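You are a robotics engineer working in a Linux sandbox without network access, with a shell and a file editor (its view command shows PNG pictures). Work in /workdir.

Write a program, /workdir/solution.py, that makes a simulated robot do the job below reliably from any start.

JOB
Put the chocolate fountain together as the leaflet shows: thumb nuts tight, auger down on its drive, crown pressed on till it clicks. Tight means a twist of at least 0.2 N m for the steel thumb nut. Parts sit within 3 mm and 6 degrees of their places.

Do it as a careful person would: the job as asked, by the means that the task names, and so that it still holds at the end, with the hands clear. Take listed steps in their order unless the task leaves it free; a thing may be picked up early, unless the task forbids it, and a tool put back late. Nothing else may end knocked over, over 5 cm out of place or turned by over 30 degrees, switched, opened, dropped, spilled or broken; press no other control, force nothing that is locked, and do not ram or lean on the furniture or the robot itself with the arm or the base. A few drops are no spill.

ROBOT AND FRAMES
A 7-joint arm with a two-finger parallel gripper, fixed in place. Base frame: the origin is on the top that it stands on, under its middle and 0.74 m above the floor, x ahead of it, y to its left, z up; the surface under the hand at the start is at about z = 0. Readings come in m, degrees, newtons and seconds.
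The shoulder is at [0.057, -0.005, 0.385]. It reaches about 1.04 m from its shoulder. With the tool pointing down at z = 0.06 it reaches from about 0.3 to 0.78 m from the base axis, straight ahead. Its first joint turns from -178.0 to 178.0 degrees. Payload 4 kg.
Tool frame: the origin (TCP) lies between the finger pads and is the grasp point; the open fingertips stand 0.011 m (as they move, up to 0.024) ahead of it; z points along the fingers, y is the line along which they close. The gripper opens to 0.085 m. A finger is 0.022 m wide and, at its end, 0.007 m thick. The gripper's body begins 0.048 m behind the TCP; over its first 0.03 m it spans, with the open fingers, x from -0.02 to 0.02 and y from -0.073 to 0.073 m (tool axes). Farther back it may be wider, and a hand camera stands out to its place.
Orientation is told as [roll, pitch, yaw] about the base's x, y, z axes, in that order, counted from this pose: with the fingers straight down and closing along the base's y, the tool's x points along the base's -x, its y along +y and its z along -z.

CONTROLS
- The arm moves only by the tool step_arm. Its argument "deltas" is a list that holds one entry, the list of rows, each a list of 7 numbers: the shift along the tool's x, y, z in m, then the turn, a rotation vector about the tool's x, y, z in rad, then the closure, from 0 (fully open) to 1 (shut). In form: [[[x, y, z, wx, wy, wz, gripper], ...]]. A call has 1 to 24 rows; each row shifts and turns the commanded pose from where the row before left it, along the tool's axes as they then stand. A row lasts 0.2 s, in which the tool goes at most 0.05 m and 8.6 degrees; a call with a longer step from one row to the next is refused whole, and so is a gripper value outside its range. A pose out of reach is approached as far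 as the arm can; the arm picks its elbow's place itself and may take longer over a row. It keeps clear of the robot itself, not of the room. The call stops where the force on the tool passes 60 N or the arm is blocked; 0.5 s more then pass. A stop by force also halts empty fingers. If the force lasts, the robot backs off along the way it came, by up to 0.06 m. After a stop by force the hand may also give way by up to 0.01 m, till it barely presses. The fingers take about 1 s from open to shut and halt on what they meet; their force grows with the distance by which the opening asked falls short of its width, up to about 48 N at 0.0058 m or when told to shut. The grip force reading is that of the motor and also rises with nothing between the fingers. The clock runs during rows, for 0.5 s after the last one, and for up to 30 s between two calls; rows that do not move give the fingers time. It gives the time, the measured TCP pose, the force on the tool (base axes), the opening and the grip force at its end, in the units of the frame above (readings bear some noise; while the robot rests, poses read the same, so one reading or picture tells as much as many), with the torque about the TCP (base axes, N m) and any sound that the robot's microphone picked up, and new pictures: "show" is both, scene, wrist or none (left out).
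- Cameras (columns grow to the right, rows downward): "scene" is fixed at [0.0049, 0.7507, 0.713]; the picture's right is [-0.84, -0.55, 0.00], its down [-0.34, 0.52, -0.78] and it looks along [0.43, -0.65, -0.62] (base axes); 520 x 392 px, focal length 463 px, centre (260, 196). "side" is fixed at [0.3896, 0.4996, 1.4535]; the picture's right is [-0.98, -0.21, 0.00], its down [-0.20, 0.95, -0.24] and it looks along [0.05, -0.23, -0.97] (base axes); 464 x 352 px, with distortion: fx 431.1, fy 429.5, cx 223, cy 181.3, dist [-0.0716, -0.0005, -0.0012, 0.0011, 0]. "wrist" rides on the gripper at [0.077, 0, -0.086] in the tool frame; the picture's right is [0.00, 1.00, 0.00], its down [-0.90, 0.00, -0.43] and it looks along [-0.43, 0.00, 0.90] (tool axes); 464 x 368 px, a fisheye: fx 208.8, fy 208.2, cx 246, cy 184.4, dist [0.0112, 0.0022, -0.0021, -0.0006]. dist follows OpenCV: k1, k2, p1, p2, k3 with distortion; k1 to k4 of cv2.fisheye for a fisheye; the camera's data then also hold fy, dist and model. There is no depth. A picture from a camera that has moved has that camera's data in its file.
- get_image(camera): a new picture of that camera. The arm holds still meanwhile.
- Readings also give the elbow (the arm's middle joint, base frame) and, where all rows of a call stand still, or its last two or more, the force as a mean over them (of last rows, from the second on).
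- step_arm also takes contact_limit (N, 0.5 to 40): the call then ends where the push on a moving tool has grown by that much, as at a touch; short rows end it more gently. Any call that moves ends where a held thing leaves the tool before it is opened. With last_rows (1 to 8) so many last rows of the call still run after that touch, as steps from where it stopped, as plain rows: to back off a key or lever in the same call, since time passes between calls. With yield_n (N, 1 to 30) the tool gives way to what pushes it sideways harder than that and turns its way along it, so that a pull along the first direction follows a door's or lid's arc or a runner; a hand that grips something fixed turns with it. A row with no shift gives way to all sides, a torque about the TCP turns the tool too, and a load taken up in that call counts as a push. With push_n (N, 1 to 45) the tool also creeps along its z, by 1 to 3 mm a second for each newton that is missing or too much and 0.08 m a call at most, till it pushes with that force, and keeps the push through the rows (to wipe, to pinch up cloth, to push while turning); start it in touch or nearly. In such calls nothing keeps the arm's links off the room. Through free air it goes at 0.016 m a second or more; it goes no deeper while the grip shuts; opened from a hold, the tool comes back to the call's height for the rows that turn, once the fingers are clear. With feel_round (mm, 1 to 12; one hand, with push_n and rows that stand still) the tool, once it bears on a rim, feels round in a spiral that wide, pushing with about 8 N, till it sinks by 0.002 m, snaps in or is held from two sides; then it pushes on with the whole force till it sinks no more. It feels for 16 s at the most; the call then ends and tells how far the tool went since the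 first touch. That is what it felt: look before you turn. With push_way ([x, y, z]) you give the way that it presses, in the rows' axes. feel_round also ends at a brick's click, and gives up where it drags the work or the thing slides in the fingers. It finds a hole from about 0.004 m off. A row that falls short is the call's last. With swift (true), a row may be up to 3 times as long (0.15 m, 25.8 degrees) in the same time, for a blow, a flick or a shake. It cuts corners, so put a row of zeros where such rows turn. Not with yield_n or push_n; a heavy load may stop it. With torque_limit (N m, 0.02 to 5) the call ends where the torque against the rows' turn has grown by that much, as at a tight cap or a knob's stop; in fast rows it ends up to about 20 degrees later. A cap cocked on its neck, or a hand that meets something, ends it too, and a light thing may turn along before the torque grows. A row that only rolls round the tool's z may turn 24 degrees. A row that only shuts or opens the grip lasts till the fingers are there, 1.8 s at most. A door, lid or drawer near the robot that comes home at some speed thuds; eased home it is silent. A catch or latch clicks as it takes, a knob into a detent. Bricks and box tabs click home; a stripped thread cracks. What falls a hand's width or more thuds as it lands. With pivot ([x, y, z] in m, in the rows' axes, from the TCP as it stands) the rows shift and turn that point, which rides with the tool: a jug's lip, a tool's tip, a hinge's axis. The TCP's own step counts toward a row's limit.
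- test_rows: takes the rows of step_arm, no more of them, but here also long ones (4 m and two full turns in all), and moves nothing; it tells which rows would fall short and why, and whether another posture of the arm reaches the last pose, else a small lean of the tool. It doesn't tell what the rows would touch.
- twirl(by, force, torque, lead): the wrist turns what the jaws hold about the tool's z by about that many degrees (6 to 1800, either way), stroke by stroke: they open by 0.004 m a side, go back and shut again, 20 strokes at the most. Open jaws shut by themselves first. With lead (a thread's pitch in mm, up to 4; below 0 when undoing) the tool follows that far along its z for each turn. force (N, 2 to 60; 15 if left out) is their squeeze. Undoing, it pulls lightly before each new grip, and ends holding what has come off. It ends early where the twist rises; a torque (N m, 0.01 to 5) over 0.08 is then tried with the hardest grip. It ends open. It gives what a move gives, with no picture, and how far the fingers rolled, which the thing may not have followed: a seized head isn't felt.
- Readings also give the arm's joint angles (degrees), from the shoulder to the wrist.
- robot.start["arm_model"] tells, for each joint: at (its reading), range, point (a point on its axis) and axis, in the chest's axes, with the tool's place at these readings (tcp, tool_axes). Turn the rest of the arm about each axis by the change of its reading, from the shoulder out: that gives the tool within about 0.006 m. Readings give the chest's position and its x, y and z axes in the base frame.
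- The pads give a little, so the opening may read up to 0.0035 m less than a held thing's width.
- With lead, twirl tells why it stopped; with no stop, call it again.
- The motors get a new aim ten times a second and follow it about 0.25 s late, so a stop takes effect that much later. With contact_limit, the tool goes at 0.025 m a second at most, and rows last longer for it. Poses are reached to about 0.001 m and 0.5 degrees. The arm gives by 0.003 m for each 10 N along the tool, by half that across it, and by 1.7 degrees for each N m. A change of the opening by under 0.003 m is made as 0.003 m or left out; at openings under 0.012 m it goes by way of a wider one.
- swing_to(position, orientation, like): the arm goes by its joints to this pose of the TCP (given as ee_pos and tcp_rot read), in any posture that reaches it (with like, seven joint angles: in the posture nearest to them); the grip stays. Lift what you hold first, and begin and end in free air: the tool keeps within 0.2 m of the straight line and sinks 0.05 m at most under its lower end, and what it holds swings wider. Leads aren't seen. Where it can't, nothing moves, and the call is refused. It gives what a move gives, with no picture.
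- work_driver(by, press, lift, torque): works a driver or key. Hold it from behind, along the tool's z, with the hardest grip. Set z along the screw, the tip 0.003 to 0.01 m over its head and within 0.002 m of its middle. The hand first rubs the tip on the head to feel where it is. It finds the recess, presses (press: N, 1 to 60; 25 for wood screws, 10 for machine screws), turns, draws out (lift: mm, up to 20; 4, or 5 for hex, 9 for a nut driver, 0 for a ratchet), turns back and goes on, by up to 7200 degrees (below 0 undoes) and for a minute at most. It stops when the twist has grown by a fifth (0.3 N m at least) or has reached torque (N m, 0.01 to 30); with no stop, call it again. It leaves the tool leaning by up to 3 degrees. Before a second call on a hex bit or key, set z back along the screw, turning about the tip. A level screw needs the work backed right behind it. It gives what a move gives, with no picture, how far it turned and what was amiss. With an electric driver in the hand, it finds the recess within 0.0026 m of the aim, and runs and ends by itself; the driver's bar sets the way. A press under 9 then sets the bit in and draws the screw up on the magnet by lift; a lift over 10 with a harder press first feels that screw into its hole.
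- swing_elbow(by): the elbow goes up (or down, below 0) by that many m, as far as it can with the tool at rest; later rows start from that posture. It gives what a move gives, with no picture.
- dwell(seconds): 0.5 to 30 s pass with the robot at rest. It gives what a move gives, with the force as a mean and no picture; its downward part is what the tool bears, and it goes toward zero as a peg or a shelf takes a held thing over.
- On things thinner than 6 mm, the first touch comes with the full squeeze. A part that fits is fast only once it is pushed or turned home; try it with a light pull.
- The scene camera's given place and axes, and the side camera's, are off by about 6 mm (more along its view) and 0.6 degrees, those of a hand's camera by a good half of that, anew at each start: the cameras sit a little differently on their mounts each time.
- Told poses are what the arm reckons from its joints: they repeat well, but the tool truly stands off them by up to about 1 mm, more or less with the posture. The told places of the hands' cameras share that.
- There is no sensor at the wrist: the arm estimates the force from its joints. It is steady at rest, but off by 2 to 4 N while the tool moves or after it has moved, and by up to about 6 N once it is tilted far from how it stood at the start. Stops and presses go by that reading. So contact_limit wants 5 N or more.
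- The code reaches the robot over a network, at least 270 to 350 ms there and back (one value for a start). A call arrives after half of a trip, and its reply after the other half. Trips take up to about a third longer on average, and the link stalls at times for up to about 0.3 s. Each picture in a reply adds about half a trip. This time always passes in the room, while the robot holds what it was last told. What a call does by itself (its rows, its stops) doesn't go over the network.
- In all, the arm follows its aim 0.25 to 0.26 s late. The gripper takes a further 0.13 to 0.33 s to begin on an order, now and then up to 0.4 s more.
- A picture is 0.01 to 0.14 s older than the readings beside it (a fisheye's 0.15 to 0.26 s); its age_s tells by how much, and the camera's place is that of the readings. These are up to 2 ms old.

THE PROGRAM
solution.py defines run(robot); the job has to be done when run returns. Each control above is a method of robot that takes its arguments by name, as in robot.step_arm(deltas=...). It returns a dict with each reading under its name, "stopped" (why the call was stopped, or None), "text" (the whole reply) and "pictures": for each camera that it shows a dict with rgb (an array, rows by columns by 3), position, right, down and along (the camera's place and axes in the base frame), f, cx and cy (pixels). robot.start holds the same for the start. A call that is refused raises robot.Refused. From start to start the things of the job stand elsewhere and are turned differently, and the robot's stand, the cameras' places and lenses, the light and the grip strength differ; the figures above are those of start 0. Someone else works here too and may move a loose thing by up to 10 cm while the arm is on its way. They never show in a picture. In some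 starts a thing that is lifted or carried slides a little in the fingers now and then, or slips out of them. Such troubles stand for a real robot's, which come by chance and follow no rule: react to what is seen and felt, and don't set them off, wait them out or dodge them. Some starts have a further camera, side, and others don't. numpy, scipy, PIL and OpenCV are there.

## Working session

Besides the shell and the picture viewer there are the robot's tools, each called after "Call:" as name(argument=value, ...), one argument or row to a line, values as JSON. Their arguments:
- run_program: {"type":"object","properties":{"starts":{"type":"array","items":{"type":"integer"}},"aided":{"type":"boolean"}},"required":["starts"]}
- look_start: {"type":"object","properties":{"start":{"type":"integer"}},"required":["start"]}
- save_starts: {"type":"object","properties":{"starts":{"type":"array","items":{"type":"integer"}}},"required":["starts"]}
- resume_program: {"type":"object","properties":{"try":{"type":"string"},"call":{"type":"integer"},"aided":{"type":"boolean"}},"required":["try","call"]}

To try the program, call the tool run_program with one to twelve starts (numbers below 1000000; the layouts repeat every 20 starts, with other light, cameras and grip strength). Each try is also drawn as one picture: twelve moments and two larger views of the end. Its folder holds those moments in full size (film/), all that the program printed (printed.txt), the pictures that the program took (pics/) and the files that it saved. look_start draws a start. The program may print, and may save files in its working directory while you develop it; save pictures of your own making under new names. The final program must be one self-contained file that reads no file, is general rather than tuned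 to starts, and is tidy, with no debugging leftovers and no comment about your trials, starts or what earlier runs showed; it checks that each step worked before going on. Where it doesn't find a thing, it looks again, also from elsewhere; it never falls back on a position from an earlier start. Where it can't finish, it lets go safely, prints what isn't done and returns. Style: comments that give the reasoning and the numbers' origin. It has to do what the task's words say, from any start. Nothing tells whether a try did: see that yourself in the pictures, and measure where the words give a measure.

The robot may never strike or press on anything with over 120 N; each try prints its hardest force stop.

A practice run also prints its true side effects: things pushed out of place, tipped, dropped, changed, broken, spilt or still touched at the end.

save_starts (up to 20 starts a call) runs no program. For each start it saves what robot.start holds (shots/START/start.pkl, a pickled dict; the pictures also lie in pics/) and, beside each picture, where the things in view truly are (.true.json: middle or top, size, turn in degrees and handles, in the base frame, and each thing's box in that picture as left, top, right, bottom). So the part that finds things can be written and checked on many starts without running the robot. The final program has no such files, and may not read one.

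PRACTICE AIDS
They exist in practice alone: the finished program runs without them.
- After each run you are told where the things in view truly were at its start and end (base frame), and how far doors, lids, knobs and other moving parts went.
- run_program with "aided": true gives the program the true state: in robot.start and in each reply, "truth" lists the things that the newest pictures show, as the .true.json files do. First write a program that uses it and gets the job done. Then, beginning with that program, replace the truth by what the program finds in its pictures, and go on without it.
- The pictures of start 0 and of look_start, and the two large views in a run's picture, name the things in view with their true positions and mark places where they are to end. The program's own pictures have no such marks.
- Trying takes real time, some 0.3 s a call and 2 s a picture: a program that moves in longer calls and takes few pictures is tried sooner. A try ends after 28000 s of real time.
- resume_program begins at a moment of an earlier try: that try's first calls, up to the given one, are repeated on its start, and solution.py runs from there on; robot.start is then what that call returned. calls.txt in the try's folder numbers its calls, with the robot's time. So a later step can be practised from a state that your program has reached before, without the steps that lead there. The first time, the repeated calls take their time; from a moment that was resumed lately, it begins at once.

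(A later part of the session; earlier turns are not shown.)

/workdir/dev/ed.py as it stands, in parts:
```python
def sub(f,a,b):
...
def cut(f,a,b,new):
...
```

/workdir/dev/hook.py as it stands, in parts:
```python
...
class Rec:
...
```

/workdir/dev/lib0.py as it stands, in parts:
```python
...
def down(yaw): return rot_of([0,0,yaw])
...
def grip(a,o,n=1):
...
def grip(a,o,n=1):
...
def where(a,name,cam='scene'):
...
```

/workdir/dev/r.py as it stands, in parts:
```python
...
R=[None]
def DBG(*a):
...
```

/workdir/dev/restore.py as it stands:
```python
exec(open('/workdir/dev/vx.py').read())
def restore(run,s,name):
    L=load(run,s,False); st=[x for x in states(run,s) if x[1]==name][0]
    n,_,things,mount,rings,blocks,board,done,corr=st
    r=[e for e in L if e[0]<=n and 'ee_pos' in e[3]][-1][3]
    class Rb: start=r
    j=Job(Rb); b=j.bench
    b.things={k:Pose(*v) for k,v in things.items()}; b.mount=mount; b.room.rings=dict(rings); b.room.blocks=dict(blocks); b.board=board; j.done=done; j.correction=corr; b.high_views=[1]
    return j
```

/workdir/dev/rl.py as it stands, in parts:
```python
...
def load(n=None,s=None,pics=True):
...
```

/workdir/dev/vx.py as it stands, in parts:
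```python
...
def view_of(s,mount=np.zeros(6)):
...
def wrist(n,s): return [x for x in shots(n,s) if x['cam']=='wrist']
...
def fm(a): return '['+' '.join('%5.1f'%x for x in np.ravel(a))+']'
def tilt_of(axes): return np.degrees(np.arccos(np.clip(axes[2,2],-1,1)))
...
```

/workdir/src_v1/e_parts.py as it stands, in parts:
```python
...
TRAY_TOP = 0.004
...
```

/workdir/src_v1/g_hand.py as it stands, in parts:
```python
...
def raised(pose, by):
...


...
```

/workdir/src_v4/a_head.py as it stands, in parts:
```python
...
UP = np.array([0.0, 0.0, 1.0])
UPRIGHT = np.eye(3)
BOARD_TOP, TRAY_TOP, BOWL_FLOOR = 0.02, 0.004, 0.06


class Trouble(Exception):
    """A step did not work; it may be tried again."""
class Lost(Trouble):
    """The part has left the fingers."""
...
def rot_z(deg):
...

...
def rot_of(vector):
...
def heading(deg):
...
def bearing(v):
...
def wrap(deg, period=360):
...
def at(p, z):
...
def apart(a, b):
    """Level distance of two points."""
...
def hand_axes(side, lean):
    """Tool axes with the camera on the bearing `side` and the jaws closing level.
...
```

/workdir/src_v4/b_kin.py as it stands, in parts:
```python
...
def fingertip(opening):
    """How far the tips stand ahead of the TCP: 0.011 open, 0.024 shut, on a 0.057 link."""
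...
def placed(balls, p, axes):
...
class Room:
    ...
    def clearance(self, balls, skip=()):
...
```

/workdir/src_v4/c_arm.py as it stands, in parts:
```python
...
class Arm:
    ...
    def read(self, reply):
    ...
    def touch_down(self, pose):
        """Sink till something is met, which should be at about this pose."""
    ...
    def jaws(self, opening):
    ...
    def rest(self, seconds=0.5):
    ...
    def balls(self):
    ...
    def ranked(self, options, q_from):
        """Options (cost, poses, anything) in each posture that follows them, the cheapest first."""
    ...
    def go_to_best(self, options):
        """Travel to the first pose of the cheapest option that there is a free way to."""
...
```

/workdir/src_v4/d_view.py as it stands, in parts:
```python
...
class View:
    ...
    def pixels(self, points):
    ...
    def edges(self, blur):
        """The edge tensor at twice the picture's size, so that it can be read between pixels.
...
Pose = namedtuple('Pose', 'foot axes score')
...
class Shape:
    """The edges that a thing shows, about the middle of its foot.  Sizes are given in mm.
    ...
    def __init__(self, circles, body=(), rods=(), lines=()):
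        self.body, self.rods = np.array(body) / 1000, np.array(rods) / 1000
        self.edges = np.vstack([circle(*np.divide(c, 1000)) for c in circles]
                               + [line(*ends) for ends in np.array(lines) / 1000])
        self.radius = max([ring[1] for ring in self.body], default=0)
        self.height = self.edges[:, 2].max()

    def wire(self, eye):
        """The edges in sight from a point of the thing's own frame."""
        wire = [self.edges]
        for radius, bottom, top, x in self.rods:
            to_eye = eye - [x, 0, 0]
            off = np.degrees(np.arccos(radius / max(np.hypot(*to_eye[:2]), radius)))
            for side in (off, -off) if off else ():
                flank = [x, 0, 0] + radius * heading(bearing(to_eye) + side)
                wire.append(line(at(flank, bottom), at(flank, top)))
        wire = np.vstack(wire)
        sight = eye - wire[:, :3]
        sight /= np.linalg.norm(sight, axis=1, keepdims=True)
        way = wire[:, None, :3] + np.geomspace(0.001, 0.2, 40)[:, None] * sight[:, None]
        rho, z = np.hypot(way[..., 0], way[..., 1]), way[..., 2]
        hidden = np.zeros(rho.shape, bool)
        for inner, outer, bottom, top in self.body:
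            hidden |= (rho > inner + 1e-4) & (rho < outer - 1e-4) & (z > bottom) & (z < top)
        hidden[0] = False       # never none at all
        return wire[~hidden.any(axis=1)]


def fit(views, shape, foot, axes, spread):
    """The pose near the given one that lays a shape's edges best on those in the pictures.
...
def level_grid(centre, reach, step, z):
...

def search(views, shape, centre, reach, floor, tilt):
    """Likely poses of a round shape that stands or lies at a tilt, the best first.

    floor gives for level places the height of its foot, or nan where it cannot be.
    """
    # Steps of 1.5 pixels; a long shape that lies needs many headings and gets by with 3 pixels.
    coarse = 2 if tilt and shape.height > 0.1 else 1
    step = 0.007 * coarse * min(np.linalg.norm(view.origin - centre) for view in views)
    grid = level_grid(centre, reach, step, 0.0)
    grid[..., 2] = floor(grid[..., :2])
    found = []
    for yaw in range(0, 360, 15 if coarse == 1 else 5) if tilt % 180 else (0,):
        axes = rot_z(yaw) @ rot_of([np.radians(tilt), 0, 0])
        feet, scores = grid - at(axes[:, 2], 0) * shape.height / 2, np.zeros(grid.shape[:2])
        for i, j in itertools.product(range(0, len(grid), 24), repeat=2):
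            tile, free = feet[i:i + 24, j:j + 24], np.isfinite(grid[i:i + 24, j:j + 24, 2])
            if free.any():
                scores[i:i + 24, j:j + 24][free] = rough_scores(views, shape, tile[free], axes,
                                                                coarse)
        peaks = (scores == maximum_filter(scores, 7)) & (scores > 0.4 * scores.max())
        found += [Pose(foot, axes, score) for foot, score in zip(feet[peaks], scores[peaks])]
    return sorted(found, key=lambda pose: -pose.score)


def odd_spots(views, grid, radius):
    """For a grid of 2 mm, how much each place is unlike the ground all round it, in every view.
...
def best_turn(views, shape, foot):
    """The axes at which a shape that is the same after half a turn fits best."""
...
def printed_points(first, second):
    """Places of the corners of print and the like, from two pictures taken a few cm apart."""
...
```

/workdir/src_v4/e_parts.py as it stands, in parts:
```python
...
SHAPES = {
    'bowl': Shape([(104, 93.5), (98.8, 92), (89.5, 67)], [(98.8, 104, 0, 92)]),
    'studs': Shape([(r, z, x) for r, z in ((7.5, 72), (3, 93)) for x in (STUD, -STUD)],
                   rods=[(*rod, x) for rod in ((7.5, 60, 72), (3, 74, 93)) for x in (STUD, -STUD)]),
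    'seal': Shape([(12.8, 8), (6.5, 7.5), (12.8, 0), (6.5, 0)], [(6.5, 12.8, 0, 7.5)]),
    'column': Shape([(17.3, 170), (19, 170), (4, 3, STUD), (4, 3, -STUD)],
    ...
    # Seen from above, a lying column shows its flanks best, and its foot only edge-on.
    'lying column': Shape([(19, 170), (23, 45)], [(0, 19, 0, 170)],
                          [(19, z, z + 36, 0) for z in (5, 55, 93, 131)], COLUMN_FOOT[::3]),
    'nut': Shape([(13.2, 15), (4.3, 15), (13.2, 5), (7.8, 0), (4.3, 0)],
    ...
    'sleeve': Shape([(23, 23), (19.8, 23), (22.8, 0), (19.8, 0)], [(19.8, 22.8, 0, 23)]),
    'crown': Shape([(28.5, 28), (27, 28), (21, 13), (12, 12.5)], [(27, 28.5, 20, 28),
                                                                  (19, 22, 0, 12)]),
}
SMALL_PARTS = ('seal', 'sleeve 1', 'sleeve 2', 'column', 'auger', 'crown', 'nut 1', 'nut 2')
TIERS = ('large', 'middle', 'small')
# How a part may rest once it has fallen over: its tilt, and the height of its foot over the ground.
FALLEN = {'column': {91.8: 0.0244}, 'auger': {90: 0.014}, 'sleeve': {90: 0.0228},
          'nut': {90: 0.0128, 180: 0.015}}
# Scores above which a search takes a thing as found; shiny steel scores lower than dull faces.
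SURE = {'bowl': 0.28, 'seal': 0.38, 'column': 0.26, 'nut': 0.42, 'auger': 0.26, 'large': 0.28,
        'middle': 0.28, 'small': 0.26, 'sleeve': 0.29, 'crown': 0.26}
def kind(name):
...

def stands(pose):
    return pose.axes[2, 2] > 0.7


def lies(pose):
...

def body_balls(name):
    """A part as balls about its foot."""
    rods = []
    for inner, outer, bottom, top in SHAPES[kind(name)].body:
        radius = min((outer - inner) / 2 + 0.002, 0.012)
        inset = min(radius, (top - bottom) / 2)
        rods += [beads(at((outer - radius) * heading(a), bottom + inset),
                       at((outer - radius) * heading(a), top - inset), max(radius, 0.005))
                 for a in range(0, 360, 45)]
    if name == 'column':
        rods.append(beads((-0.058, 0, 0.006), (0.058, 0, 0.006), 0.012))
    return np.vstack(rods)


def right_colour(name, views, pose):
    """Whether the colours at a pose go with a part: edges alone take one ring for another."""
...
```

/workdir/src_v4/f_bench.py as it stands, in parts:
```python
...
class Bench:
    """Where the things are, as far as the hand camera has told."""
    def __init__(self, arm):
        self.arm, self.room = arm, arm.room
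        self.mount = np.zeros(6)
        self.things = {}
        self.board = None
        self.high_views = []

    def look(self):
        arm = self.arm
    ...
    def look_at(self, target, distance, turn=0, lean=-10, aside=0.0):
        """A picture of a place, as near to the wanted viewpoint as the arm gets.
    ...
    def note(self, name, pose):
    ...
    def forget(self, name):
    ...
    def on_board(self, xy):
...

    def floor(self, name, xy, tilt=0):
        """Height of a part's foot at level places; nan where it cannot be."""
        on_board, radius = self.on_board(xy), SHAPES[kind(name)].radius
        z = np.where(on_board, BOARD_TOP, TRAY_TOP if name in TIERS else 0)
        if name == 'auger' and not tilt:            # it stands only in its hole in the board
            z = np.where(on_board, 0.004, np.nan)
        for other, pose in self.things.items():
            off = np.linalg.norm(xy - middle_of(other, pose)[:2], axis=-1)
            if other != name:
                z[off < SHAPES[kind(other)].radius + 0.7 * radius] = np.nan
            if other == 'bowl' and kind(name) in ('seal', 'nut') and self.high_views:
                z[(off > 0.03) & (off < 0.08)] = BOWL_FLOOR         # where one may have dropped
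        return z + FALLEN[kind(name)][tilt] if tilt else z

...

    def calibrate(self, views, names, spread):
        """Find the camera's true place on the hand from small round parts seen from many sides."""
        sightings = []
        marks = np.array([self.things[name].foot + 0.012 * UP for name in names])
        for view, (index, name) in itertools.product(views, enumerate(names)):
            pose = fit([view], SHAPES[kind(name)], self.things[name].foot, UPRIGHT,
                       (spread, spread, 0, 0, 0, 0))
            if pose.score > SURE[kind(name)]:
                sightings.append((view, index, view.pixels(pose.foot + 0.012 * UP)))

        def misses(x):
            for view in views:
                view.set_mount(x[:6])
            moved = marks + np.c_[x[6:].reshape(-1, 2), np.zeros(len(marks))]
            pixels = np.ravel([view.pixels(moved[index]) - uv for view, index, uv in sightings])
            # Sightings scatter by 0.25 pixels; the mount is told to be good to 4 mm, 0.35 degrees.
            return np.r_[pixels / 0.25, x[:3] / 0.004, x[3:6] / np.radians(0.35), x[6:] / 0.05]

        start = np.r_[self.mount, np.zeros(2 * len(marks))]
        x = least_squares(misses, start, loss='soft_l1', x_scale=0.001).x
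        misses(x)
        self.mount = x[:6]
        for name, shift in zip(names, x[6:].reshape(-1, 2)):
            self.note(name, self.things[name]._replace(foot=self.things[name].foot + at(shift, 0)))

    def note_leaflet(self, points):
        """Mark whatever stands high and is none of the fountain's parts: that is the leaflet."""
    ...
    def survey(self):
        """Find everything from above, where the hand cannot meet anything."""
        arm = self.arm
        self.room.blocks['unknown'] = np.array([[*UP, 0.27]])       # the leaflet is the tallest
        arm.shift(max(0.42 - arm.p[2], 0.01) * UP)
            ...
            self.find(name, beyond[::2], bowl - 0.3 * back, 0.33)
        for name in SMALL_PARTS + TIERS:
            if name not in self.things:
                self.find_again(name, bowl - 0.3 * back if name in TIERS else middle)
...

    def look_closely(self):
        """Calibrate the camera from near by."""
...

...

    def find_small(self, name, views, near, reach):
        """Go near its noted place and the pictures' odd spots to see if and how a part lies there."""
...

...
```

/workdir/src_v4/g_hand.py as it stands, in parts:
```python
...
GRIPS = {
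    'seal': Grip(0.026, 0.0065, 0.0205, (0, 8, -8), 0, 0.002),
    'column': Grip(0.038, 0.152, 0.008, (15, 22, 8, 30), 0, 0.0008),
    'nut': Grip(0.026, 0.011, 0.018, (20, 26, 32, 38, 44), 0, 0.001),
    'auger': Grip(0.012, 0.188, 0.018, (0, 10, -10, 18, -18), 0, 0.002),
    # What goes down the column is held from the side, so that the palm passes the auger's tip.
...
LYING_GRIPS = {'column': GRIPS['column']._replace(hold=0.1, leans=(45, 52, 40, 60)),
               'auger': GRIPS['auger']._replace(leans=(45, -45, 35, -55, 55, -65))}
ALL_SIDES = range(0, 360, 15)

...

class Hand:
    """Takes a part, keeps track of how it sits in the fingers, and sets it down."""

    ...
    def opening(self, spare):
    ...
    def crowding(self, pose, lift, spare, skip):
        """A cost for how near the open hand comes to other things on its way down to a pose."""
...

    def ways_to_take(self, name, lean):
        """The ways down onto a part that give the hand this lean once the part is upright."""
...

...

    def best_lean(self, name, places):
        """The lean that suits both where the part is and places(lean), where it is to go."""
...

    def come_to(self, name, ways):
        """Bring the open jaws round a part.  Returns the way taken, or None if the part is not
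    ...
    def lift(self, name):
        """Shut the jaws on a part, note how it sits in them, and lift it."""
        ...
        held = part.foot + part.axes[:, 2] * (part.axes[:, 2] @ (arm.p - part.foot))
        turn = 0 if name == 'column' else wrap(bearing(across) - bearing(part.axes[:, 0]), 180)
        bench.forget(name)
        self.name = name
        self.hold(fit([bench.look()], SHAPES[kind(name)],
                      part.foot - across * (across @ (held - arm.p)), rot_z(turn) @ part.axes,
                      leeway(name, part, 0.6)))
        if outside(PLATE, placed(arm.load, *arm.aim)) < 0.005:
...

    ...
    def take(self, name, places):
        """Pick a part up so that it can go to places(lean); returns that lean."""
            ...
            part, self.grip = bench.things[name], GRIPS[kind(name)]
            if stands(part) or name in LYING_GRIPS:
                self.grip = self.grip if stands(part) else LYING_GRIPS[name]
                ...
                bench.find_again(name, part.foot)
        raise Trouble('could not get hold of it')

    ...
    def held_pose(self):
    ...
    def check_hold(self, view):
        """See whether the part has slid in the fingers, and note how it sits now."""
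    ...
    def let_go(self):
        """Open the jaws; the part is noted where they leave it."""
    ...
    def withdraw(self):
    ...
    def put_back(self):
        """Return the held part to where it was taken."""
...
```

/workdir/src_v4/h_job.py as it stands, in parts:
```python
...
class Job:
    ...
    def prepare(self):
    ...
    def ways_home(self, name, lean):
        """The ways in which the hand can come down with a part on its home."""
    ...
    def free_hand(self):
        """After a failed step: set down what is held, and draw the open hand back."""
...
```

```bash
cd /workdir && python3 - <<'E'
import sys; sys.path.insert(0,'dev')
from rl import *
L=load(28,48,False)
for e in L:
    if e[3].get('truth') and e[0]>100:
        for t in e[3]['truth'][:14]: print(t)
        break
E
grep -h "TROUBLE" runs/029*/dbg.txt runs/031*/dbg.txt runs/032*/dbg.txt | cut -d' ' -f2- | sort | uniq -c; cat runs/029*/printed.txt runs/031*/printed.txt runs/032*/printed.txt | sort | uniq -c
```

```text
{'name': 'chocolate fountain base', 'centre': [0.462, 0.135, 0.047], 'size': [0.208, 0.203, 0.093], 'yaw': 113.0, 'tilt': 0, 'foot_top_z': [0.0, 0.093]}
{'name': 'shaft seal', 'centre': [0.462, 0.135, 0.064], 'size': [0.026, 0.026, 0.008], 'yaw': 82.0, 'tilt': 0, 'foot_top_z': [0.06, 0.068]}
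{'name': 'fountain column', 'centre': [0.463, 0.134, 0.157], 'size': [0.132, 0.046, 0.17], 'yaw': 113.0, 'tilt': 0, 'foot_top_z': [0.072, 0.242]}
{'name': 'fountain auger', 'centre': [0.084, 0.344, 0.104], 'size': [0.029, 0.029, 0.2], 'yaw': 127.0, 'tilt': 0, 'foot_top_z': [0.004, 0.204]}
{'name': 'large fountain tier', 'centre': [0.642, -0.215, 0.025], 'size': [0.14, 0.133, 0.042], 'yaw': 128.0, 'tilt': 0, 'foot_top_z': [0.004, 0.046]}
{'name': 'spacer sleeve', 'centre': [0.268, 0.273, 0.032], 'size': [0.046, 0.044, 0.023], 'yaw': 127.0, 'tilt': 0, 'foot_top_z': [0.02, 0.043]}
{'name': 'middle fountain tier', 'centre': [0.649, -0.059, 0.025], 'size': [0.112, 0.107, 0.042], 'yaw': 128.0, 'tilt': 0, 'foot_top_z': [0.004, 0.046]}
{'name': 'spacer sleeve', 'centre': [0.216, 0.343, 0.032], 'size': [0.046, 0.044, 0.023], 'yaw': 127.0, 'tilt': 0, 'foot_top_z': [0.02, 0.043]}
{'name': 'small fountain tier', 'centre': [0.774, -0.129, 0.025], 'size': [0.086, 0.082, 0.042], 'yaw': 128.0, 'tilt': 0, 'foot_top_z': [0.004, 0.046]}
{'name': 'fountain crown', 'centre': [0.163, 0.414, 0.034], 'size': [0.057, 0.054, 0.028], 'yaw': 127.0, 'tilt': 0, 'foot_top_z': [0.02, 0.048]}
{'name': 'steel thumb nut', 'centre': [0.293, 0.389, 0.028], 'size': [0.027, 0.027, 0.015], 'yaw': 131.0, 'tilt': 0, 'foot_top_z': [0.02, 0.035]}
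{'name': 'steel thumb nut', 'centre': [0.246, 0.453, 0.028], 'size': [0.027, 0.027, 0.015], 'yaw': 127.0, 'tilt': 0, 'foot_top_z': [0.02, 0.035]}
{'name': 'fountain parts board', 'centre': [0.208, 0.337, 0.01], 'size': [0.27, 0.3, 0.02], 'yaw': 127.0, 'tilt': 0, 'foot_top_z': [0.0, 0.02]}
      1 TROUBLE it does not go home
      2 TROUBLE it has slid in the fingers
      7 TROUBLE no grip for it is within reach
      1 TROUBLE stopped in row 2: the force on the tool passed its limit at 82 N (the readings are from after the stop); the commanded pose is now the measured one
      1 TROUBLE the base is not where it was
      6 TROUBLE the crown is not to be found
     11 TROUBLE the part slipped out of the fingers
      1 Stopped: no grip for it is within reach.  Not fitted: small, crown
      1 Stopped: the crown is not to be found.  Not fitted: crown
     22 The fountain is put together.
      1 column: it has slid in the fingers
      1 column: stopped in row 2: the force on the tool passed its limit at 82 N (the readings are from after the stop); the commanded pose is now the measured one
      1 column: the base is not where it was
      3 column: the part slipped out of the fingers
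      1 crown: it does not go home
      6 crown: the crown is not to be found
      1 crown: the part slipped out of the fingers
      1 large: the part slipped out of the fingers
      1 middle: the part slipped out of the fingers
      4 nut 2: it has fallen over, turning it up
      1 nut 2: it has slid in the fingers
      3 nut 2: not as it was, looking again
      2 nut 2: the part slipped out of the fingers
      1 seal: the part slipped out of the fingers
      7 small: no grip for it is within reach
      2 small: the part slipped out of the fingers
```

```bash
cd /workdir
python3 - <<'E'
exec(open('dev/ed.py').read())
# ---- shapes
sub('d_view.py','''    def wire(self, eye):''','''    def foot_height(self, tilt):
        """How high the middle of its foot is above its lowest point when it is tilted."""
        c, s = np.cos(np.radians(tilt)), np.sin(np.radians(tilt))
        return max(outer * s - z * c for _, outer, *ends in self.body for z in ends)

    def wire(self, eye):''')
sub('d_view.py','''        self.height = self.edges[:, 2].max()
''','''        self.height = self.edges[:, 2].max()
        self.long = self.height > 0.1
''')
sub('d_view.py','''    floor gives for level places the height of its foot, or nan where it cannot be.
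    """
    # Steps of 1.5 pixels; a long shape that lies needs many headings and gets by with 3 pixels.
    coarse = 2 if tilt and shape.height > 0.1 else 1
''','''    ground gives for level places the height of what it rests on, or nan where it cannot be.
    """
    # Steps of 1.5 pixels; a long shape that lies needs many headings and gets by with 3 pixels.
    coarse = 2 if tilt and shape.long else 1
''')
sub('d_view.py','def search(views, shape, centre, reach, floor, tilt):','def search(views, shape, centre, reach, ground, tilt):')
sub('d_view.py','''    grid[..., 2] = floor(grid[..., :2])
''','''    grid[..., 2] = ground(grid[..., :2]) + shape.foot_height(tilt)
''')
sub('d_view.py','''        axes = rot_z(yaw) @ rot_of([np.radians(tilt), 0, 0])
        feet, scores = grid - at(axes[:, 2], 0) * shape.height / 2, np.zeros(grid.shape[:2])
''','''        axes = rot_z(yaw) @ rot_of([np.radians(tilt), 0, 0])
        feet, scores = grid - at(axes[:, 2], 0) * shape.height / 2, np.zeros(grid.shape[:2])
''')
sub('e_parts.py','''    'crown': Shape([(28.5, 28), (27, 28), (21, 13), (12, 12.5)], [(27, 28.5, 20, 28),
                                                                  (19, 22, 0, 12)]),
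''','''    'crown': Shape([(28.5, 28), (27, 28), (21, 13), (12, 12.5), (22.6, 13), (22.6, 0), (19.5, 0)],
                   [(27, 28.5, 20, 28), (22, 27, 14, 20), (19.5, 22.6, 0, 14),
                    (12, 22.6, 10.5, 12.4)], [(22.6, 1, 11, 0)]),
''')
sub('e_parts.py','''    'lying column': Shape([(19, 170), (23, 45)], [(0, 19, 0, 170)],
''','''    'lying column': Shape([(19, 170), (23, 45)], [(0, 19, 0, 170), (22.9, 23, 42, 47)],
''')
cut('e_parts.py','# How a part may rest once it has fallen over','# Scores above which','''# The tilts at which a part lies by itself once it has fallen over, and the most that it may have
# while it leans on something.  Seal and sleeves are the same upside down.
RESTS = {'column': (91.8,), 'auger': (90,), 'seal': (90,), 'sleeve': (90,), 'nut': (90, 180),
         'crown': (77, 180)}
MOST_TILT = {'column': 110, 'auger': 110, 'seal': 75, 'sleeve': 75, 'nut': 165, 'crown': 165,
             'large': 30, 'middle': 30, 'small': 45}
''')
cut('e_parts.py','def stands(pose):','def body_balls','''def tilt_of(pose):
    return float(np.degrees(np.arccos(np.clip(pose.axes[2, 2], -1, 1))))


def stands(pose):
    return tilt_of(pose) < 8


def rests(name):
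    return (0, *RESTS.get(kind(name), ()))


def leans(name, tilt):
    return min(abs(tilt - rest) for rest in rests(name)) > 2.5


def sure(name, pose):
    """The score that a part reaches at least; a fallen nut mirrors the ground and loses edges."""
    return SURE[kind(name)] * (0.55 if kind(name) == 'nut' and not stands(pose) else 1)


def middle_of(name, pose):
    return pose.foot + SHAPES[kind(name)].height / 2 * pose.axes[:, 2]


def leeway(name, pose, mm):
    """The spread for the fit of a resting part whose place may be off by some mm."""
    spin = min(mm, 2) * (name == 'column')          # the rest are round
    swerve = mm if SHAPES[kind(name)].long else 3 * mm
    if leans(name, tilt_of(pose)):
        return 0.7 * mm, 0.7 * mm, 0.7 * mm, 0.6 * swerve, 0.6 * swerve, 3 * spin
    if 45 < tilt_of(pose) < 135:
        return mm, 0.2 * mm, 1.5 * mm, 0.15 * mm, swerve, 3 * spin
    return mm, mm, 0, 0, 0, spin


''')
# ---- bench
cut('f_bench.py','    def floor(self, name','    def calibrate','''    def ground(self, name, xy):
        """Height of the ground under a part at level places; nan where it cannot be."""
        radius = SHAPES[kind(name)].radius
        z = np.where(self.on_board(xy), BOARD_TOP, TRAY_TOP if name in TIERS else 0)
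        for other, pose in self.things.items():
            off = np.linalg.norm(xy - middle_of(other, pose)[:2], axis=-1)
            if other != name:
                z[off < SHAPES[kind(other)].radius + 0.7 * radius] = np.nan
            if other == 'bowl' and kind(name) in ('seal', 'nut') and self.high_views:
                z[(off > 0.03) & (off < 0.08)] = BOWL_FLOOR         # where one may have dropped
        return z

    def sightings(self, name, views, centre, reach, tilt):
        """The poses at about a tilt, round a place, in which a thing fits the pictures best."""
        shape = SHAPES['lying column' if name == 'column' and tilt else kind(name)]
        any_turn = name == 'column' and not tilt
        # The auger stands only in its hole in the board.  What leans may have slid off the board.
        drops = (0, BOARD_TOP) if leans(name, tilt) else (0.016 * (name == 'auger' and not tilt),)
        guesses = [guess for drop in drops
                   for guess in search(views, SHAPES['tube'] if any_turn else shape, centre, reach,
                                       lambda xy: self.ground(name, xy) - drop, tilt)]
        guesses.sort(key=lambda pose: -pose.score)
        for guess in guesses[:3 if leans(name, tilt) else 16 if tilt % 180 else 8]:
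            axes = best_turn(views, shape, guess.foot) if any_turn else guess.axes
            pose = fit(views, shape, guess.foot, axes, leeway(name, guess, 2.5))
            if right_colour(name, views, pose):
                # A pose that is free to turn every way finds more edges by chance.
                yield pose._replace(score=pose.score * (0.87 if leans(name, tilt) else 1))

    def find(self, name, views, centre, reach, tilts=(0,)):
        """Look for a thing round a place and note it; true if it is there."""
        found = [pose for tilt in tilts for pose in self.sightings(name, views, centre, reach, tilt)]
        if len(tilts) > 1: DBG('find',name,[(int(tilt_of(p)),int(bearing(p.axes[:,2])),round(p.score,2)) for p in sorted(found,key=lambda p:-p.score)[:12:2]])
        found = [pose for pose in found if pose.score > sure(name, pose)]
        if found:
            self.note(name, max(found, key=lambda pose: pose.score))
        return bool(found)

''')
E
grep -n "FALLEN\|lies(\|floor" src/*.py
```

```text
src/d_view.py:12:def edge_tensor(image, sigma, reach, floor):
src/d_view.py:16:    steel counts nearly as much as a glint.  `floor` is the slope of the picture's grain.
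src/d_view.py:22:    return tensor / (blurred(strongest, reach / 2) + floor ** 2)[..., None]
src/f_bench.py:253:        floor = self.floor(name, grid[..., :2])
src/f_bench.py:254:        grid[..., 2] = np.nan_to_num(floor, nan=BOARD_TOP) + 0.8 * radius
src/f_bench.py:256:        spots = ((odd == maximum_filter(odd, 15)) & (odd > 0.02) & np.isfinite(floor)
src/f_bench.py:262:                if self.find(name, close, spot, radius + 0.005, (0, *FALLEN.get(kind(name), ()))):
src/f_bench.py:281:                found = found or self.find(name, views, near, reach, tuple(FALLEN[name]))
src/g_hand.py:59:        if lies(part):
src/g_hand.py:76:        ground = part.foot[2] - FALLEN[kind(name)][90 if lies(part) else 180]
src/g_hand.py:79:        for lean, after in ((-55, 35), (-45, 45), (45, -45), (35, -55), (0, 0))[:4 + lies(part)]:
src/g_hand.py:81:            for side in [bearing(top) + 180 * (lean < 0)] if lies(part) else ALL_SIDES:
src/g_hand.py:94:            if lies(part):
src/g_hand.py:95:                part = part._replace(foot=spot + FALLEN[kind(name)][90] * UP)
src/h_job.py:251:        if name == 'seal':          # a push fit on the drive, down to the bowl's floor
```

```bash
cd /workdir && python3 - <<'E'
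exec(open('dev/ed.py').read())
sub('e_parts.py',"[(0, 19, 0, 170), (22.9, 23, 42, 47)],","[(0, 19, 0, 170)],")
sub('a_head.py',"BOARD_TOP, TRAY_TOP, BOWL_FLOOR = 0.02, 0.004, 0.06\n","BOARD_TOP, TRAY_TOP, BOWL_FLOOR = 0.02, 0.004, 0.06\nTALLEST = 0.27      # the leaflet, and the finished fountain\n")
cut('f_bench.py','    def ground(self, name','        for other, pose in self.things.items():\n            off','''    def ground(self, name, xy, tilt=0):
        """Height of the ground under a part at level places; nan where it cannot be."""
        on_board, radius = self.on_board(xy), SHAPES[kind(name)].radius
        z = np.where(on_board, BOARD_TOP, TRAY_TOP if name in TIERS else 0)
        if name == 'auger' and not tilt:            # it stands only in its hole in the board
            z = np.where(on_board, 0.004, np.nan)
''')
cut('f_bench.py','        # The auger stands only in its hole in the board.  What','        guesses.sort','''        # What leans may have its lower end on the table, beside the board.
        guesses = [guess for drop in (0, BOARD_TOP)[:1 + leans(name, tilt)]
                   for guess in search(views, SHAPES['tube'] if any_turn else shape, centre, reach,
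                                       lambda xy: self.ground(name, xy, tilt) - drop, tilt)]
        guesses = [guess for guess in guesses if guess.foot[2] > shape.foot_height(tilt) - 0.001]
''')
sub('f_bench.py','''        self.high_views = []
''','''        self.high_views = []
        self.places = []        # where the parts stood at first, which is level ground
''')
sub('f_bench.py',"np.array([[*UP, 0.27]])       # the leaflet is the tallest","np.array([[*UP, TALLEST]])")
cut('f_bench.py','''        for name in SMALL_PARTS + TIERS:
            if name not in self.things:''','    def look_closely','''        points = np.vstack([printed_points(*beyond[:2]), printed_points(*beyond[2:])])
        self.note_leaflet(points)
        del self.room.blocks['unknown']
        # The tallest first: while the hand keeps above that one, it is above the others too.
        for name in sorted(SMALL_PARTS + TIERS, key=lambda name: -SHAPES[kind(name)].height):
            if name not in self.things:
                self.find_again(name, bowl - 0.3 * back if name in TIERS else middle)
                self.note_leaflet(points)
        self.high_views = views
        self.places = [pose.foot for name, pose in self.things.items()
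                       if stands(pose) and name not in ('bowl', 'auger')]

''')
cut('f_bench.py','    def find_small',None,'''    def likely_spots(self, name, views, near, reach):
        """Where a part may be, by pictures from afar: where its shape fits, and at odd spots."""
        shape = SHAPES[kind(name)]
        seen = sorted((pose for tilt in (rests(name) if shape.long else (0,))
                       for pose in self.sightings(name, views, near, reach, tilt)),
                      key=lambda pose: -pose.score)
        DBG('far',name,[(fm(1000*middle_of(name,p)),int(tilt_of(p)),round(p.score,2)) for p in seen[:3]])
        spots = [middle_of(name, pose) for pose in seen if pose.score > 0.6 * SURE[kind(name)]]
        if not shape.long:
            grid = level_grid(near, reach + 2 * shape.radius, 0.002, 0.0)
            ground = self.ground(name, grid[..., :2])
            grid[..., 2] = np.nan_to_num(ground, nan=BOARD_TOP) + min(0.8 * shape.radius, 0.023)
            odd = odd_spots(views, grid, shape.radius)
            peaks = ((odd == maximum_filter(odd, 15)) & (odd > 0.02) & np.isfinite(ground)
                     & (np.abs(grid - near)[..., :2].max(axis=2) < reach))
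            DBG('spots',[(fm(1000*s),'%.2f'%o) for s,o in zip(grid[peaks][np.argsort(-odd[peaks])[:4]],-np.sort(-odd[peaks]))])
            sure_of_best = bool(seen) and seen[0].score > SURE[kind(name)]
            spots.insert(sure_of_best, None)
            spots[sure_of_best:sure_of_best + 1] = grid[peaks][np.argsort(-odd[peaks])[:3]]
        return [spot for index, spot in enumerate(spots)
                if all(apart(spot, other) > 0.015 for other in spots[:index])][:4]

    def find_closely(self, name, spot):
        """See from two sides, near by, whether a part is at a spot and how it stands or lies."""
        shape = SHAPES[kind(name)]
        step = 10 if shape.long else 15
        tilts = [tilt for tilt in range(0, MOST_TILT[kind(name)] + 1, step) if leans(name, tilt)]
        try:
            views = [self.look_at(spot, max(0.16, 1.3 * shape.height, 3 * shape.radius), turn, 30)
                     for turn in (45, -45)]
        except Trouble:         # a spot that the hand cannot get near to is passed over
            return False
        reach = 0.04 if shape.long else min(shape.radius + 0.005, 0.03)
        return self.find(name, views, spot, reach, (*rests(name), *tilts))

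    def find_again(self, name, near):
        """Look for a thing round a place, then farther off, each time from two sides."""
        self.forget(name)
        # Till it is found, the hand keeps above wherever it may stand.
        top = TALLEST if name == 'bowl' else BOARD_TOP + SHAPES[kind(name)].height
        self.room.rings[name] = [(*near[:2], 0, 0.22, 0, top)]
        for distance, reach, turns in ((0.3, 0.14, (0, 70)), (0.45, 0.3, (-70, 30))):
            views = [self.look_at(at(near, 0.02), distance, turn) for turn in turns]
            for other, pose in list(self.things.items()):       # a neighbour may have been moved
                if (self.on_board(pose.foot) and stands(pose) and apart(pose.foot, near) < 0.14
                        and fit(views, SHAPES[kind(other)], pose.foot, pose.axes,
                                leeway(other, pose, 2)).score < 0.7 * SURE[kind(other)]):
                    DBG('neighbour gone',other)
                    self.find(other, views, pose.foot, 0.12)
            if name == 'bowl':
                found = self.find(name, views, near, reach)
            else:
                found = any(self.find_closely(name, spot)
                            for spot in self.likely_spots(name, views, near, reach))
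            if found:
                DBG('found',name,fm(1000*middle_of(name,self.things[name])),'tilt %.0f'%tilt_of(self.things[name]),'%.2f'%self.things[name].score)
                return
        raise Trouble(f'the {kind(name)} is not to be found')


''')
sub('f_bench.py','''            sure_of_best = bool(seen) and seen[0].score > SURE[kind(name)]
            spots.insert(sure_of_best, None)
            spots[sure_of_best:sure_of_best + 1] = grid[peaks][np.argsort(-odd[peaks])[:3]]
''','''            ahead = int(bool(seen) and seen[0].score > SURE[kind(name)])
            spots[ahead:ahead] = grid[peaks][np.argsort(-odd[peaks])[:3]]
''')
# ---- hand
cut('g_hand.py','ALL_SIDES = range','class Hand:','''SKIRT_GRIP = GRIPS['crown']._replace(width=0.045, hold=0, depth=0.018)     # when it is upside down
ALL_SIDES = range(0, 360, 15)


def grip_pose(grip, foot, side, lean, top=UP, ground=None):
    """The hand's pose on a part whose axis points along `top`."""
    axes, point = hand_axes(side, lean), foot + grip.hold * top
    # The pads, 0.022 wide, keep their lower corner 2 mm above the ground or the part's foot.
    corner = (fingertip(grip.width) - grip.depth) * -axes[2, 2] + 0.011 * abs(axes[2, 0])
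    point[2] = max(point[2], (foot[2] if ground is None else ground) + corner + 0.002)
    return point - grip.depth * axes[:, 2], axes


''')
cut('g_hand.py','    def ways_to_take','    def best_lean','''    def slanted_ways(self, name, part, lean, after):
        """The ways down onto a tilted part such that a turn from `lean` to `after` raises it."""
        tilt, top, ways = tilt_of(part), part.axes[:, 2], []
        ground = max(part.foot[2] - SHAPES[kind(name)].foot_height(tilt),
                     BOARD_TOP * self.bench.on_board(part.foot + self.grip.hold * top))
        sides = ALL_SIDES if tilt > 172 else [bearing(top) + 180 * (after > lean)]
        for side, (rise, cost) in itertools.product(sides, ((0, 0), (0.005, 100))):
            pose = raised(grip_pose(self.grip, part.foot, side, lean, top, ground), rise)
            ways.append((cost + self.crowding(pose, 0.06, 0.024, [name]),
                         [raised(pose, 0.06), pose], after))
        return ways

    def ways_to_take(self, name, lean):
        """The ways down onto a part that give the hand this lean once the part is upright."""
        part = self.bench.things[name]
        if not stands(part):
            return [way for first in (lean - tilt_of(part), lean + tilt_of(part)) if abs(first) < 62
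                    for way in self.slanted_ways(name, part, first, lean)]
        across = bearing(part.axes[:, 1])
        poses = [grip_pose(self.grip, part.foot, side, lean)
                 for side in ((across, across + 180) if name == 'column' else ALL_SIDES)]
        return [(self.crowding(pose, 0.06, 0.024, [name]), [raised(pose, 0.06), pose], lean)
                for pose in poses]

    def ways_to_tip(self, name, part):
        """The ways to grip a short fallen part, each with the lean at which to set it down again.

        The hand turns by a right angle at most, so what is upside down goes onto its side first.
        The flat seal needs less, for it drops onto its face.  Where the hand has no room to turn,
        the part only gets a better place.
        """
        tilt = tilt_of(part)
        turn = min(tilt - 90 * (tilt > 105), 40 if name == 'seal' else 90)
        ways = [(cost + 400, *way) for cost, *way in self.slanted_ways(name, part, 0, 0)]
        for middle, half in itertools.product((0, -10, 15, -25, 30), (turn / 2, -turn / 2)):
            if -60 < middle - abs(half) and middle + abs(half) < 50:
                ways += self.slanted_ways(name, part, middle - half, middle + half)
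        return ways

    def tip(self, lean):
        """Set the held part down at this lean, on a near and free place, ready to be taken."""
        arm, name, ways = self.arm, self.name, []

        def merit(place):
            free = self.room.clearance(np.array([[*place, 0]]), ('board', 'table'))
            return min(free - SHAPES[kind(name)].radius, 0.05) - 0.05 * apart(place, arm.p)

        for place, side in itertools.product(sorted(self.bench.places, key=merit)[-3:], ALL_SIDES):
            axes = hand_axes(side, lean)
            part = Pose(place, axes @ self.part.axes, 1)
            part = part._replace(foot=place + SHAPES[kind(name)].foot_height(tilt_of(part)) * UP)
            pose = (part.foot - axes @ self.part.foot, axes)
            cost = self.crowding(pose, 0.06, 0.016, []) - 3000 * merit(place)
            if tilt_of(part) > 60:
                then = next(arm.ranked(self.ways_to_tip(name, part), arm.q), None)
                cost += then.cost if then else np.inf
            ways.append((cost, [raised(pose, 0.06), pose], None))
        arm.touch_down(arm.go_to_best(ways).poses[1])
        self.let_go()
        self.withdraw()

''')
sub('g_hand.py','''        turn = 0 if name == 'column' else wrap(bearing(across) - bearing(part.axes[:, 0]), 180)
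''','''        spin = 0 if name == 'column' else wrap(bearing(across @ part.axes), 180)
''')
sub('g_hand.py',"rot_z(turn) @ part.axes,\n                      leeway","part.axes @ rot_z(spin),\n                      leeway")
cut('g_hand.py','''            if stands(part) or name in LYING_GRIPS:''','''        raise Trouble('could not get hold''','''            if name in LYING_GRIPS and not stands(part):
                self.grip = LYING_GRIPS[name]
            if name == 'crown' and tilt_of(part) > 105:
                self.grip = SKIRT_GRIP
            if stands(part) or name in LYING_GRIPS:
                lean = self.best_lean(name, places)
                if self.come_to(name, self.ways_to_take(name, lean)):
                    self.lift(name)
                    return lean
            elif way := self.come_to(name, self.ways_to_tip(name, part)):
                print(f'{name}: it has fallen over, turning it up')
                self.lift(name)
                self.tip(way.extra)
                bench.find_again(name, middle_of(name, bench.things[name]))
''')
E
sed -i '/^def tilt_of/d' dev/vx.py
cat > dev/r_drop.py <<'E'
# practice only (aided): drop every part on purpose, recover it, and check the result against the truth
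import traceback
TN={'seal':'shaft seal','column':'fountain column','auger':'fountain auger','large':'large fountain tier','middle':'middle fountain tier','small':'small fountain tier','sleeve':'spacer sleeve','crown':'fountain crown','nut':'steel thumb nut'}
def truth(name,near):
    c=[t for t in R[0].last_truth if t['name']==TN[kind(name)]]
    return min(c,key=lambda t:np.linalg.norm(np.array(t['centre'])-near)) if c else None
def tstr(name,near):
    t=truth(name,near)
    return 'truth %s tilt %s z %s err %s'%(fm(1000*np.array(t['centre'])),t['tilt'],t['foot_top_z'],fm(1000*(near-t['centre']))) if t else 'truth none'
_fc=Bench.find_closely
def _fc2(self,name,spot):
    t0=time.process_time(); ok=_fc(self,name,spot)
    DBG('close',name,ok,'spot',fm(1000*spot),('tilt %.0f s %.2f'%(tilt_of(self.things[name]),self.things[name].score) if ok else ''),tstr(name,middle_of(name,self.things[name]) if ok else spot),'cpu %.0f'%(time.process_time()-t0))
    return ok
Bench.find_closely=_fc2
ORDER=['crown','sleeve 1','nut 1','seal','small','crown','middle','nut 2','sleeve 2','large','auger','column']
def run(robot):
    R[0]=Rec(robot); job=Job(R[0]); b,h,arm=job.bench,job.hand,job.arm
    job.prepare()
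    rng=np.random.default_rng(int(robot.start['ee_pos'][0]*1e4)+int(abs(robot.start['ee_pos'][1])*1e4))
    for name in ORDER:
        R[0].tag=name; DBG('==',name,arm.reply['clock'])
        with open('state.pkl','ab') as f: pickle.dump((R[0].n,name,{k:tuple(v) for k,v in b.things.items()},b.mount,b.room.rings,b.room.blocks,b.board,list(job.done),job.correction),f)
        if name not in b.things: continue
        places=lambda lean: job.ways_home(name,lean)
        try:
            first=b.things[name].foot; lean=h.take(name,places); opts=[]
            for _ in range(40):
                mode=rng.integers(3); long=SHAPES[kind(name)].long
                p=first+rng.uniform(0,0.07)*heading(rng.uniform(0,360))
                if name not in TIERS and mode==0:       # at the board's edge
                    m,ax,half=b.board; u=(first-m)@ax; i=int(abs(u[1])-half[1]>abs(u[0])-half[0]); u[i]=np.sign(u[i])*(half[i]+rng.uniform(-.005,.015)); p=m+ax@u
                if long: p=first+0.3*(b.board[0]-first)
                p=at(p,first[2]+rng.uniform(.04,.09)+.02*(name=='auger'))
                l2=lean+rng.uniform(-1,1)*(25 if name in TIERS else 15 if long else 55)
                ax=hand_axes(rng.uniform(0,360),np.clip(l2,-65,55))
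                pose=(p-ax@h.part.foot,ax)
                if b.room.clearance(placed(arm.balls(),*pose))>.027: opts.append((len(opts)*1000,[pose],None))
            arm.go_to_best(opts); last=middle_of(name,h.held_pose())
            DBG('SABOTAGE',name,'tilt %.0f'%tilt_of(h.held_pose()),fm(1000*last))
            load=arm.load; arm.load=None; arm.jaws(h.opening(0.014)); arm.rest(1)
            trouble=Lost('x')
            for attempt in range(3):
                try:
                    job.free_hand(); b.find_again(name,middle_of(name,b.things[name]) if name in b.things else b.board[0])
                    lean=h.take(name,places); arm.go_to_best(job.ways_home(name,lean)); h.check_hold(b.look())
                    hp=h.held_pose(); DBG('RESULT',name,'attempt',attempt,'tilt %.0f'%tilt_of(hp),tstr(name,middle_of(name,hp)))
                    if name=='auger': h.put_back(); h.withdraw(); b.find_again(name,middle_of(name,b.things[name]))
                    else: h.tip(lean); b.note(name,Pose(b.things[name].foot,rot_z(bearing(b.things[name].axes[:,0])),1))
                    break
                except Trouble as t: DBG('TROUBLE',t)
            else:
                DBG('RESULT',name,'FAILED',tstr(name,last)); job.free_hand()
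                if name not in b.things: b.forget(name)
        except Trouble as t:
            DBG('HARNESS',name,t)
            try: job.free_hand()
            except Trouble: pass
        except Exception: DBG('BUG',traceback.format_exc()); raise
E
./build.sh dev/hook.py dev/r.py dev/r_drop.py && cat > dev/t127.py <<'E'
exec(open('/workdir/dev/restore.py').read())
import time
DBG=lambda *a: print('  ',*a)
j=restore(32,127,'crown'); b=j.bench; b.forget('crown')
W={x['n']:x for x in wrist(32,127)}; print([n for n in W if 437<n<480])
ns=[n for n in W if 437<n<480]
far=[view_of(W[n],b.mount) for n in ns[:2]]
t=time.time(); sp=b.likely_spots('crown',far,np.array([.33,.2,.1]),.14); print(sp,time.time()-t)
it=iter([445,448]); b.look_at=lambda *a,**k: view_of(W[next(it)],b.mount)
t=time.time(); print(b.find_closely('crown',np.array([.3729,.165,.0228])),time.time()-t); p=b.things['crown']; print(middle_of('crown',p),tilt_of(p),p.score)
j.hand.grip=SKIRT_GRIP
for w in j.hand.ways_to_tip('crown',p): print(round(w[0],0),w[2],fm(1000*w[1][1][0]))
print(next(j.arm.ranked(j.hand.ways_to_tip('crown',p),j.arm.q))[::3])
E
python3 dev/t127.py
```

```text
[441, 443, 445, 448, 452, 456, 459, 461, 463, 466, 469, 471, 476, 479]
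   far crown [('[372.1 168.6  14.0]', 0, 0.31), ('[374.5 186.7  14.0]', 0, 0.13)]
   spots [('[373.0 165.0  22.8]', '0.17'), ('[395.0 215.0  22.8]', '0.03')]
[array([0.37207624, 0.16864774, 0.014     ]), array([0.395 , 0.215 , 0.0228])] 1.2059540748596191
   find crown [(156, 128, 0.32), (157, 134, 0.3), (148, 158, 0.25), (141, 149, 0.23), (141, 143, 0.23), (180, -90, 0.21)]
True 46.05993843078613
[0.37319302 0.16874015 0.02480471] 156.13914593492066 0.3177030470658506
400 0 [376.8 164.3  55.6]
500 0 [376.8 164.3  60.6]
0 33.06957296746033 [370.6 172.0  52.7]
100 33.06957296746033 [370.6 172.0  57.7]
0 -33.06957296746033 [370.6 172.0  52.7]
100 -33.06957296746033 [370.6 172.0  57.7]
0 23.06957296746033 [369.0 173.9  50.8]
100 23.06957296746033 [369.0 173.9  55.8]
0 -43.06957296746033 [372.3 169.8  54.2]
100 -43.06957296746033 [372.3 169.8  59.2]
0 48.06957296746033 [373.2 168.7  54.7]
100 48.06957296746033 [373.2 168.7  59.7]
0 -18.06957296746033 [368.3 174.8  49.6]
100 -18.06957296746033 [368.3 174.8  54.6]
0 8.069572967460331 [367.1 176.2  47.1]
100 8.069572967460331 [367.1 176.2  52.1]
0 -58.06957296746033 [375.2 166.3  55.4]
100 -58.06957296746033 [375.2 166.3  60.4]
(np.float64(50.91339279127333), -33.06957296746033)
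```

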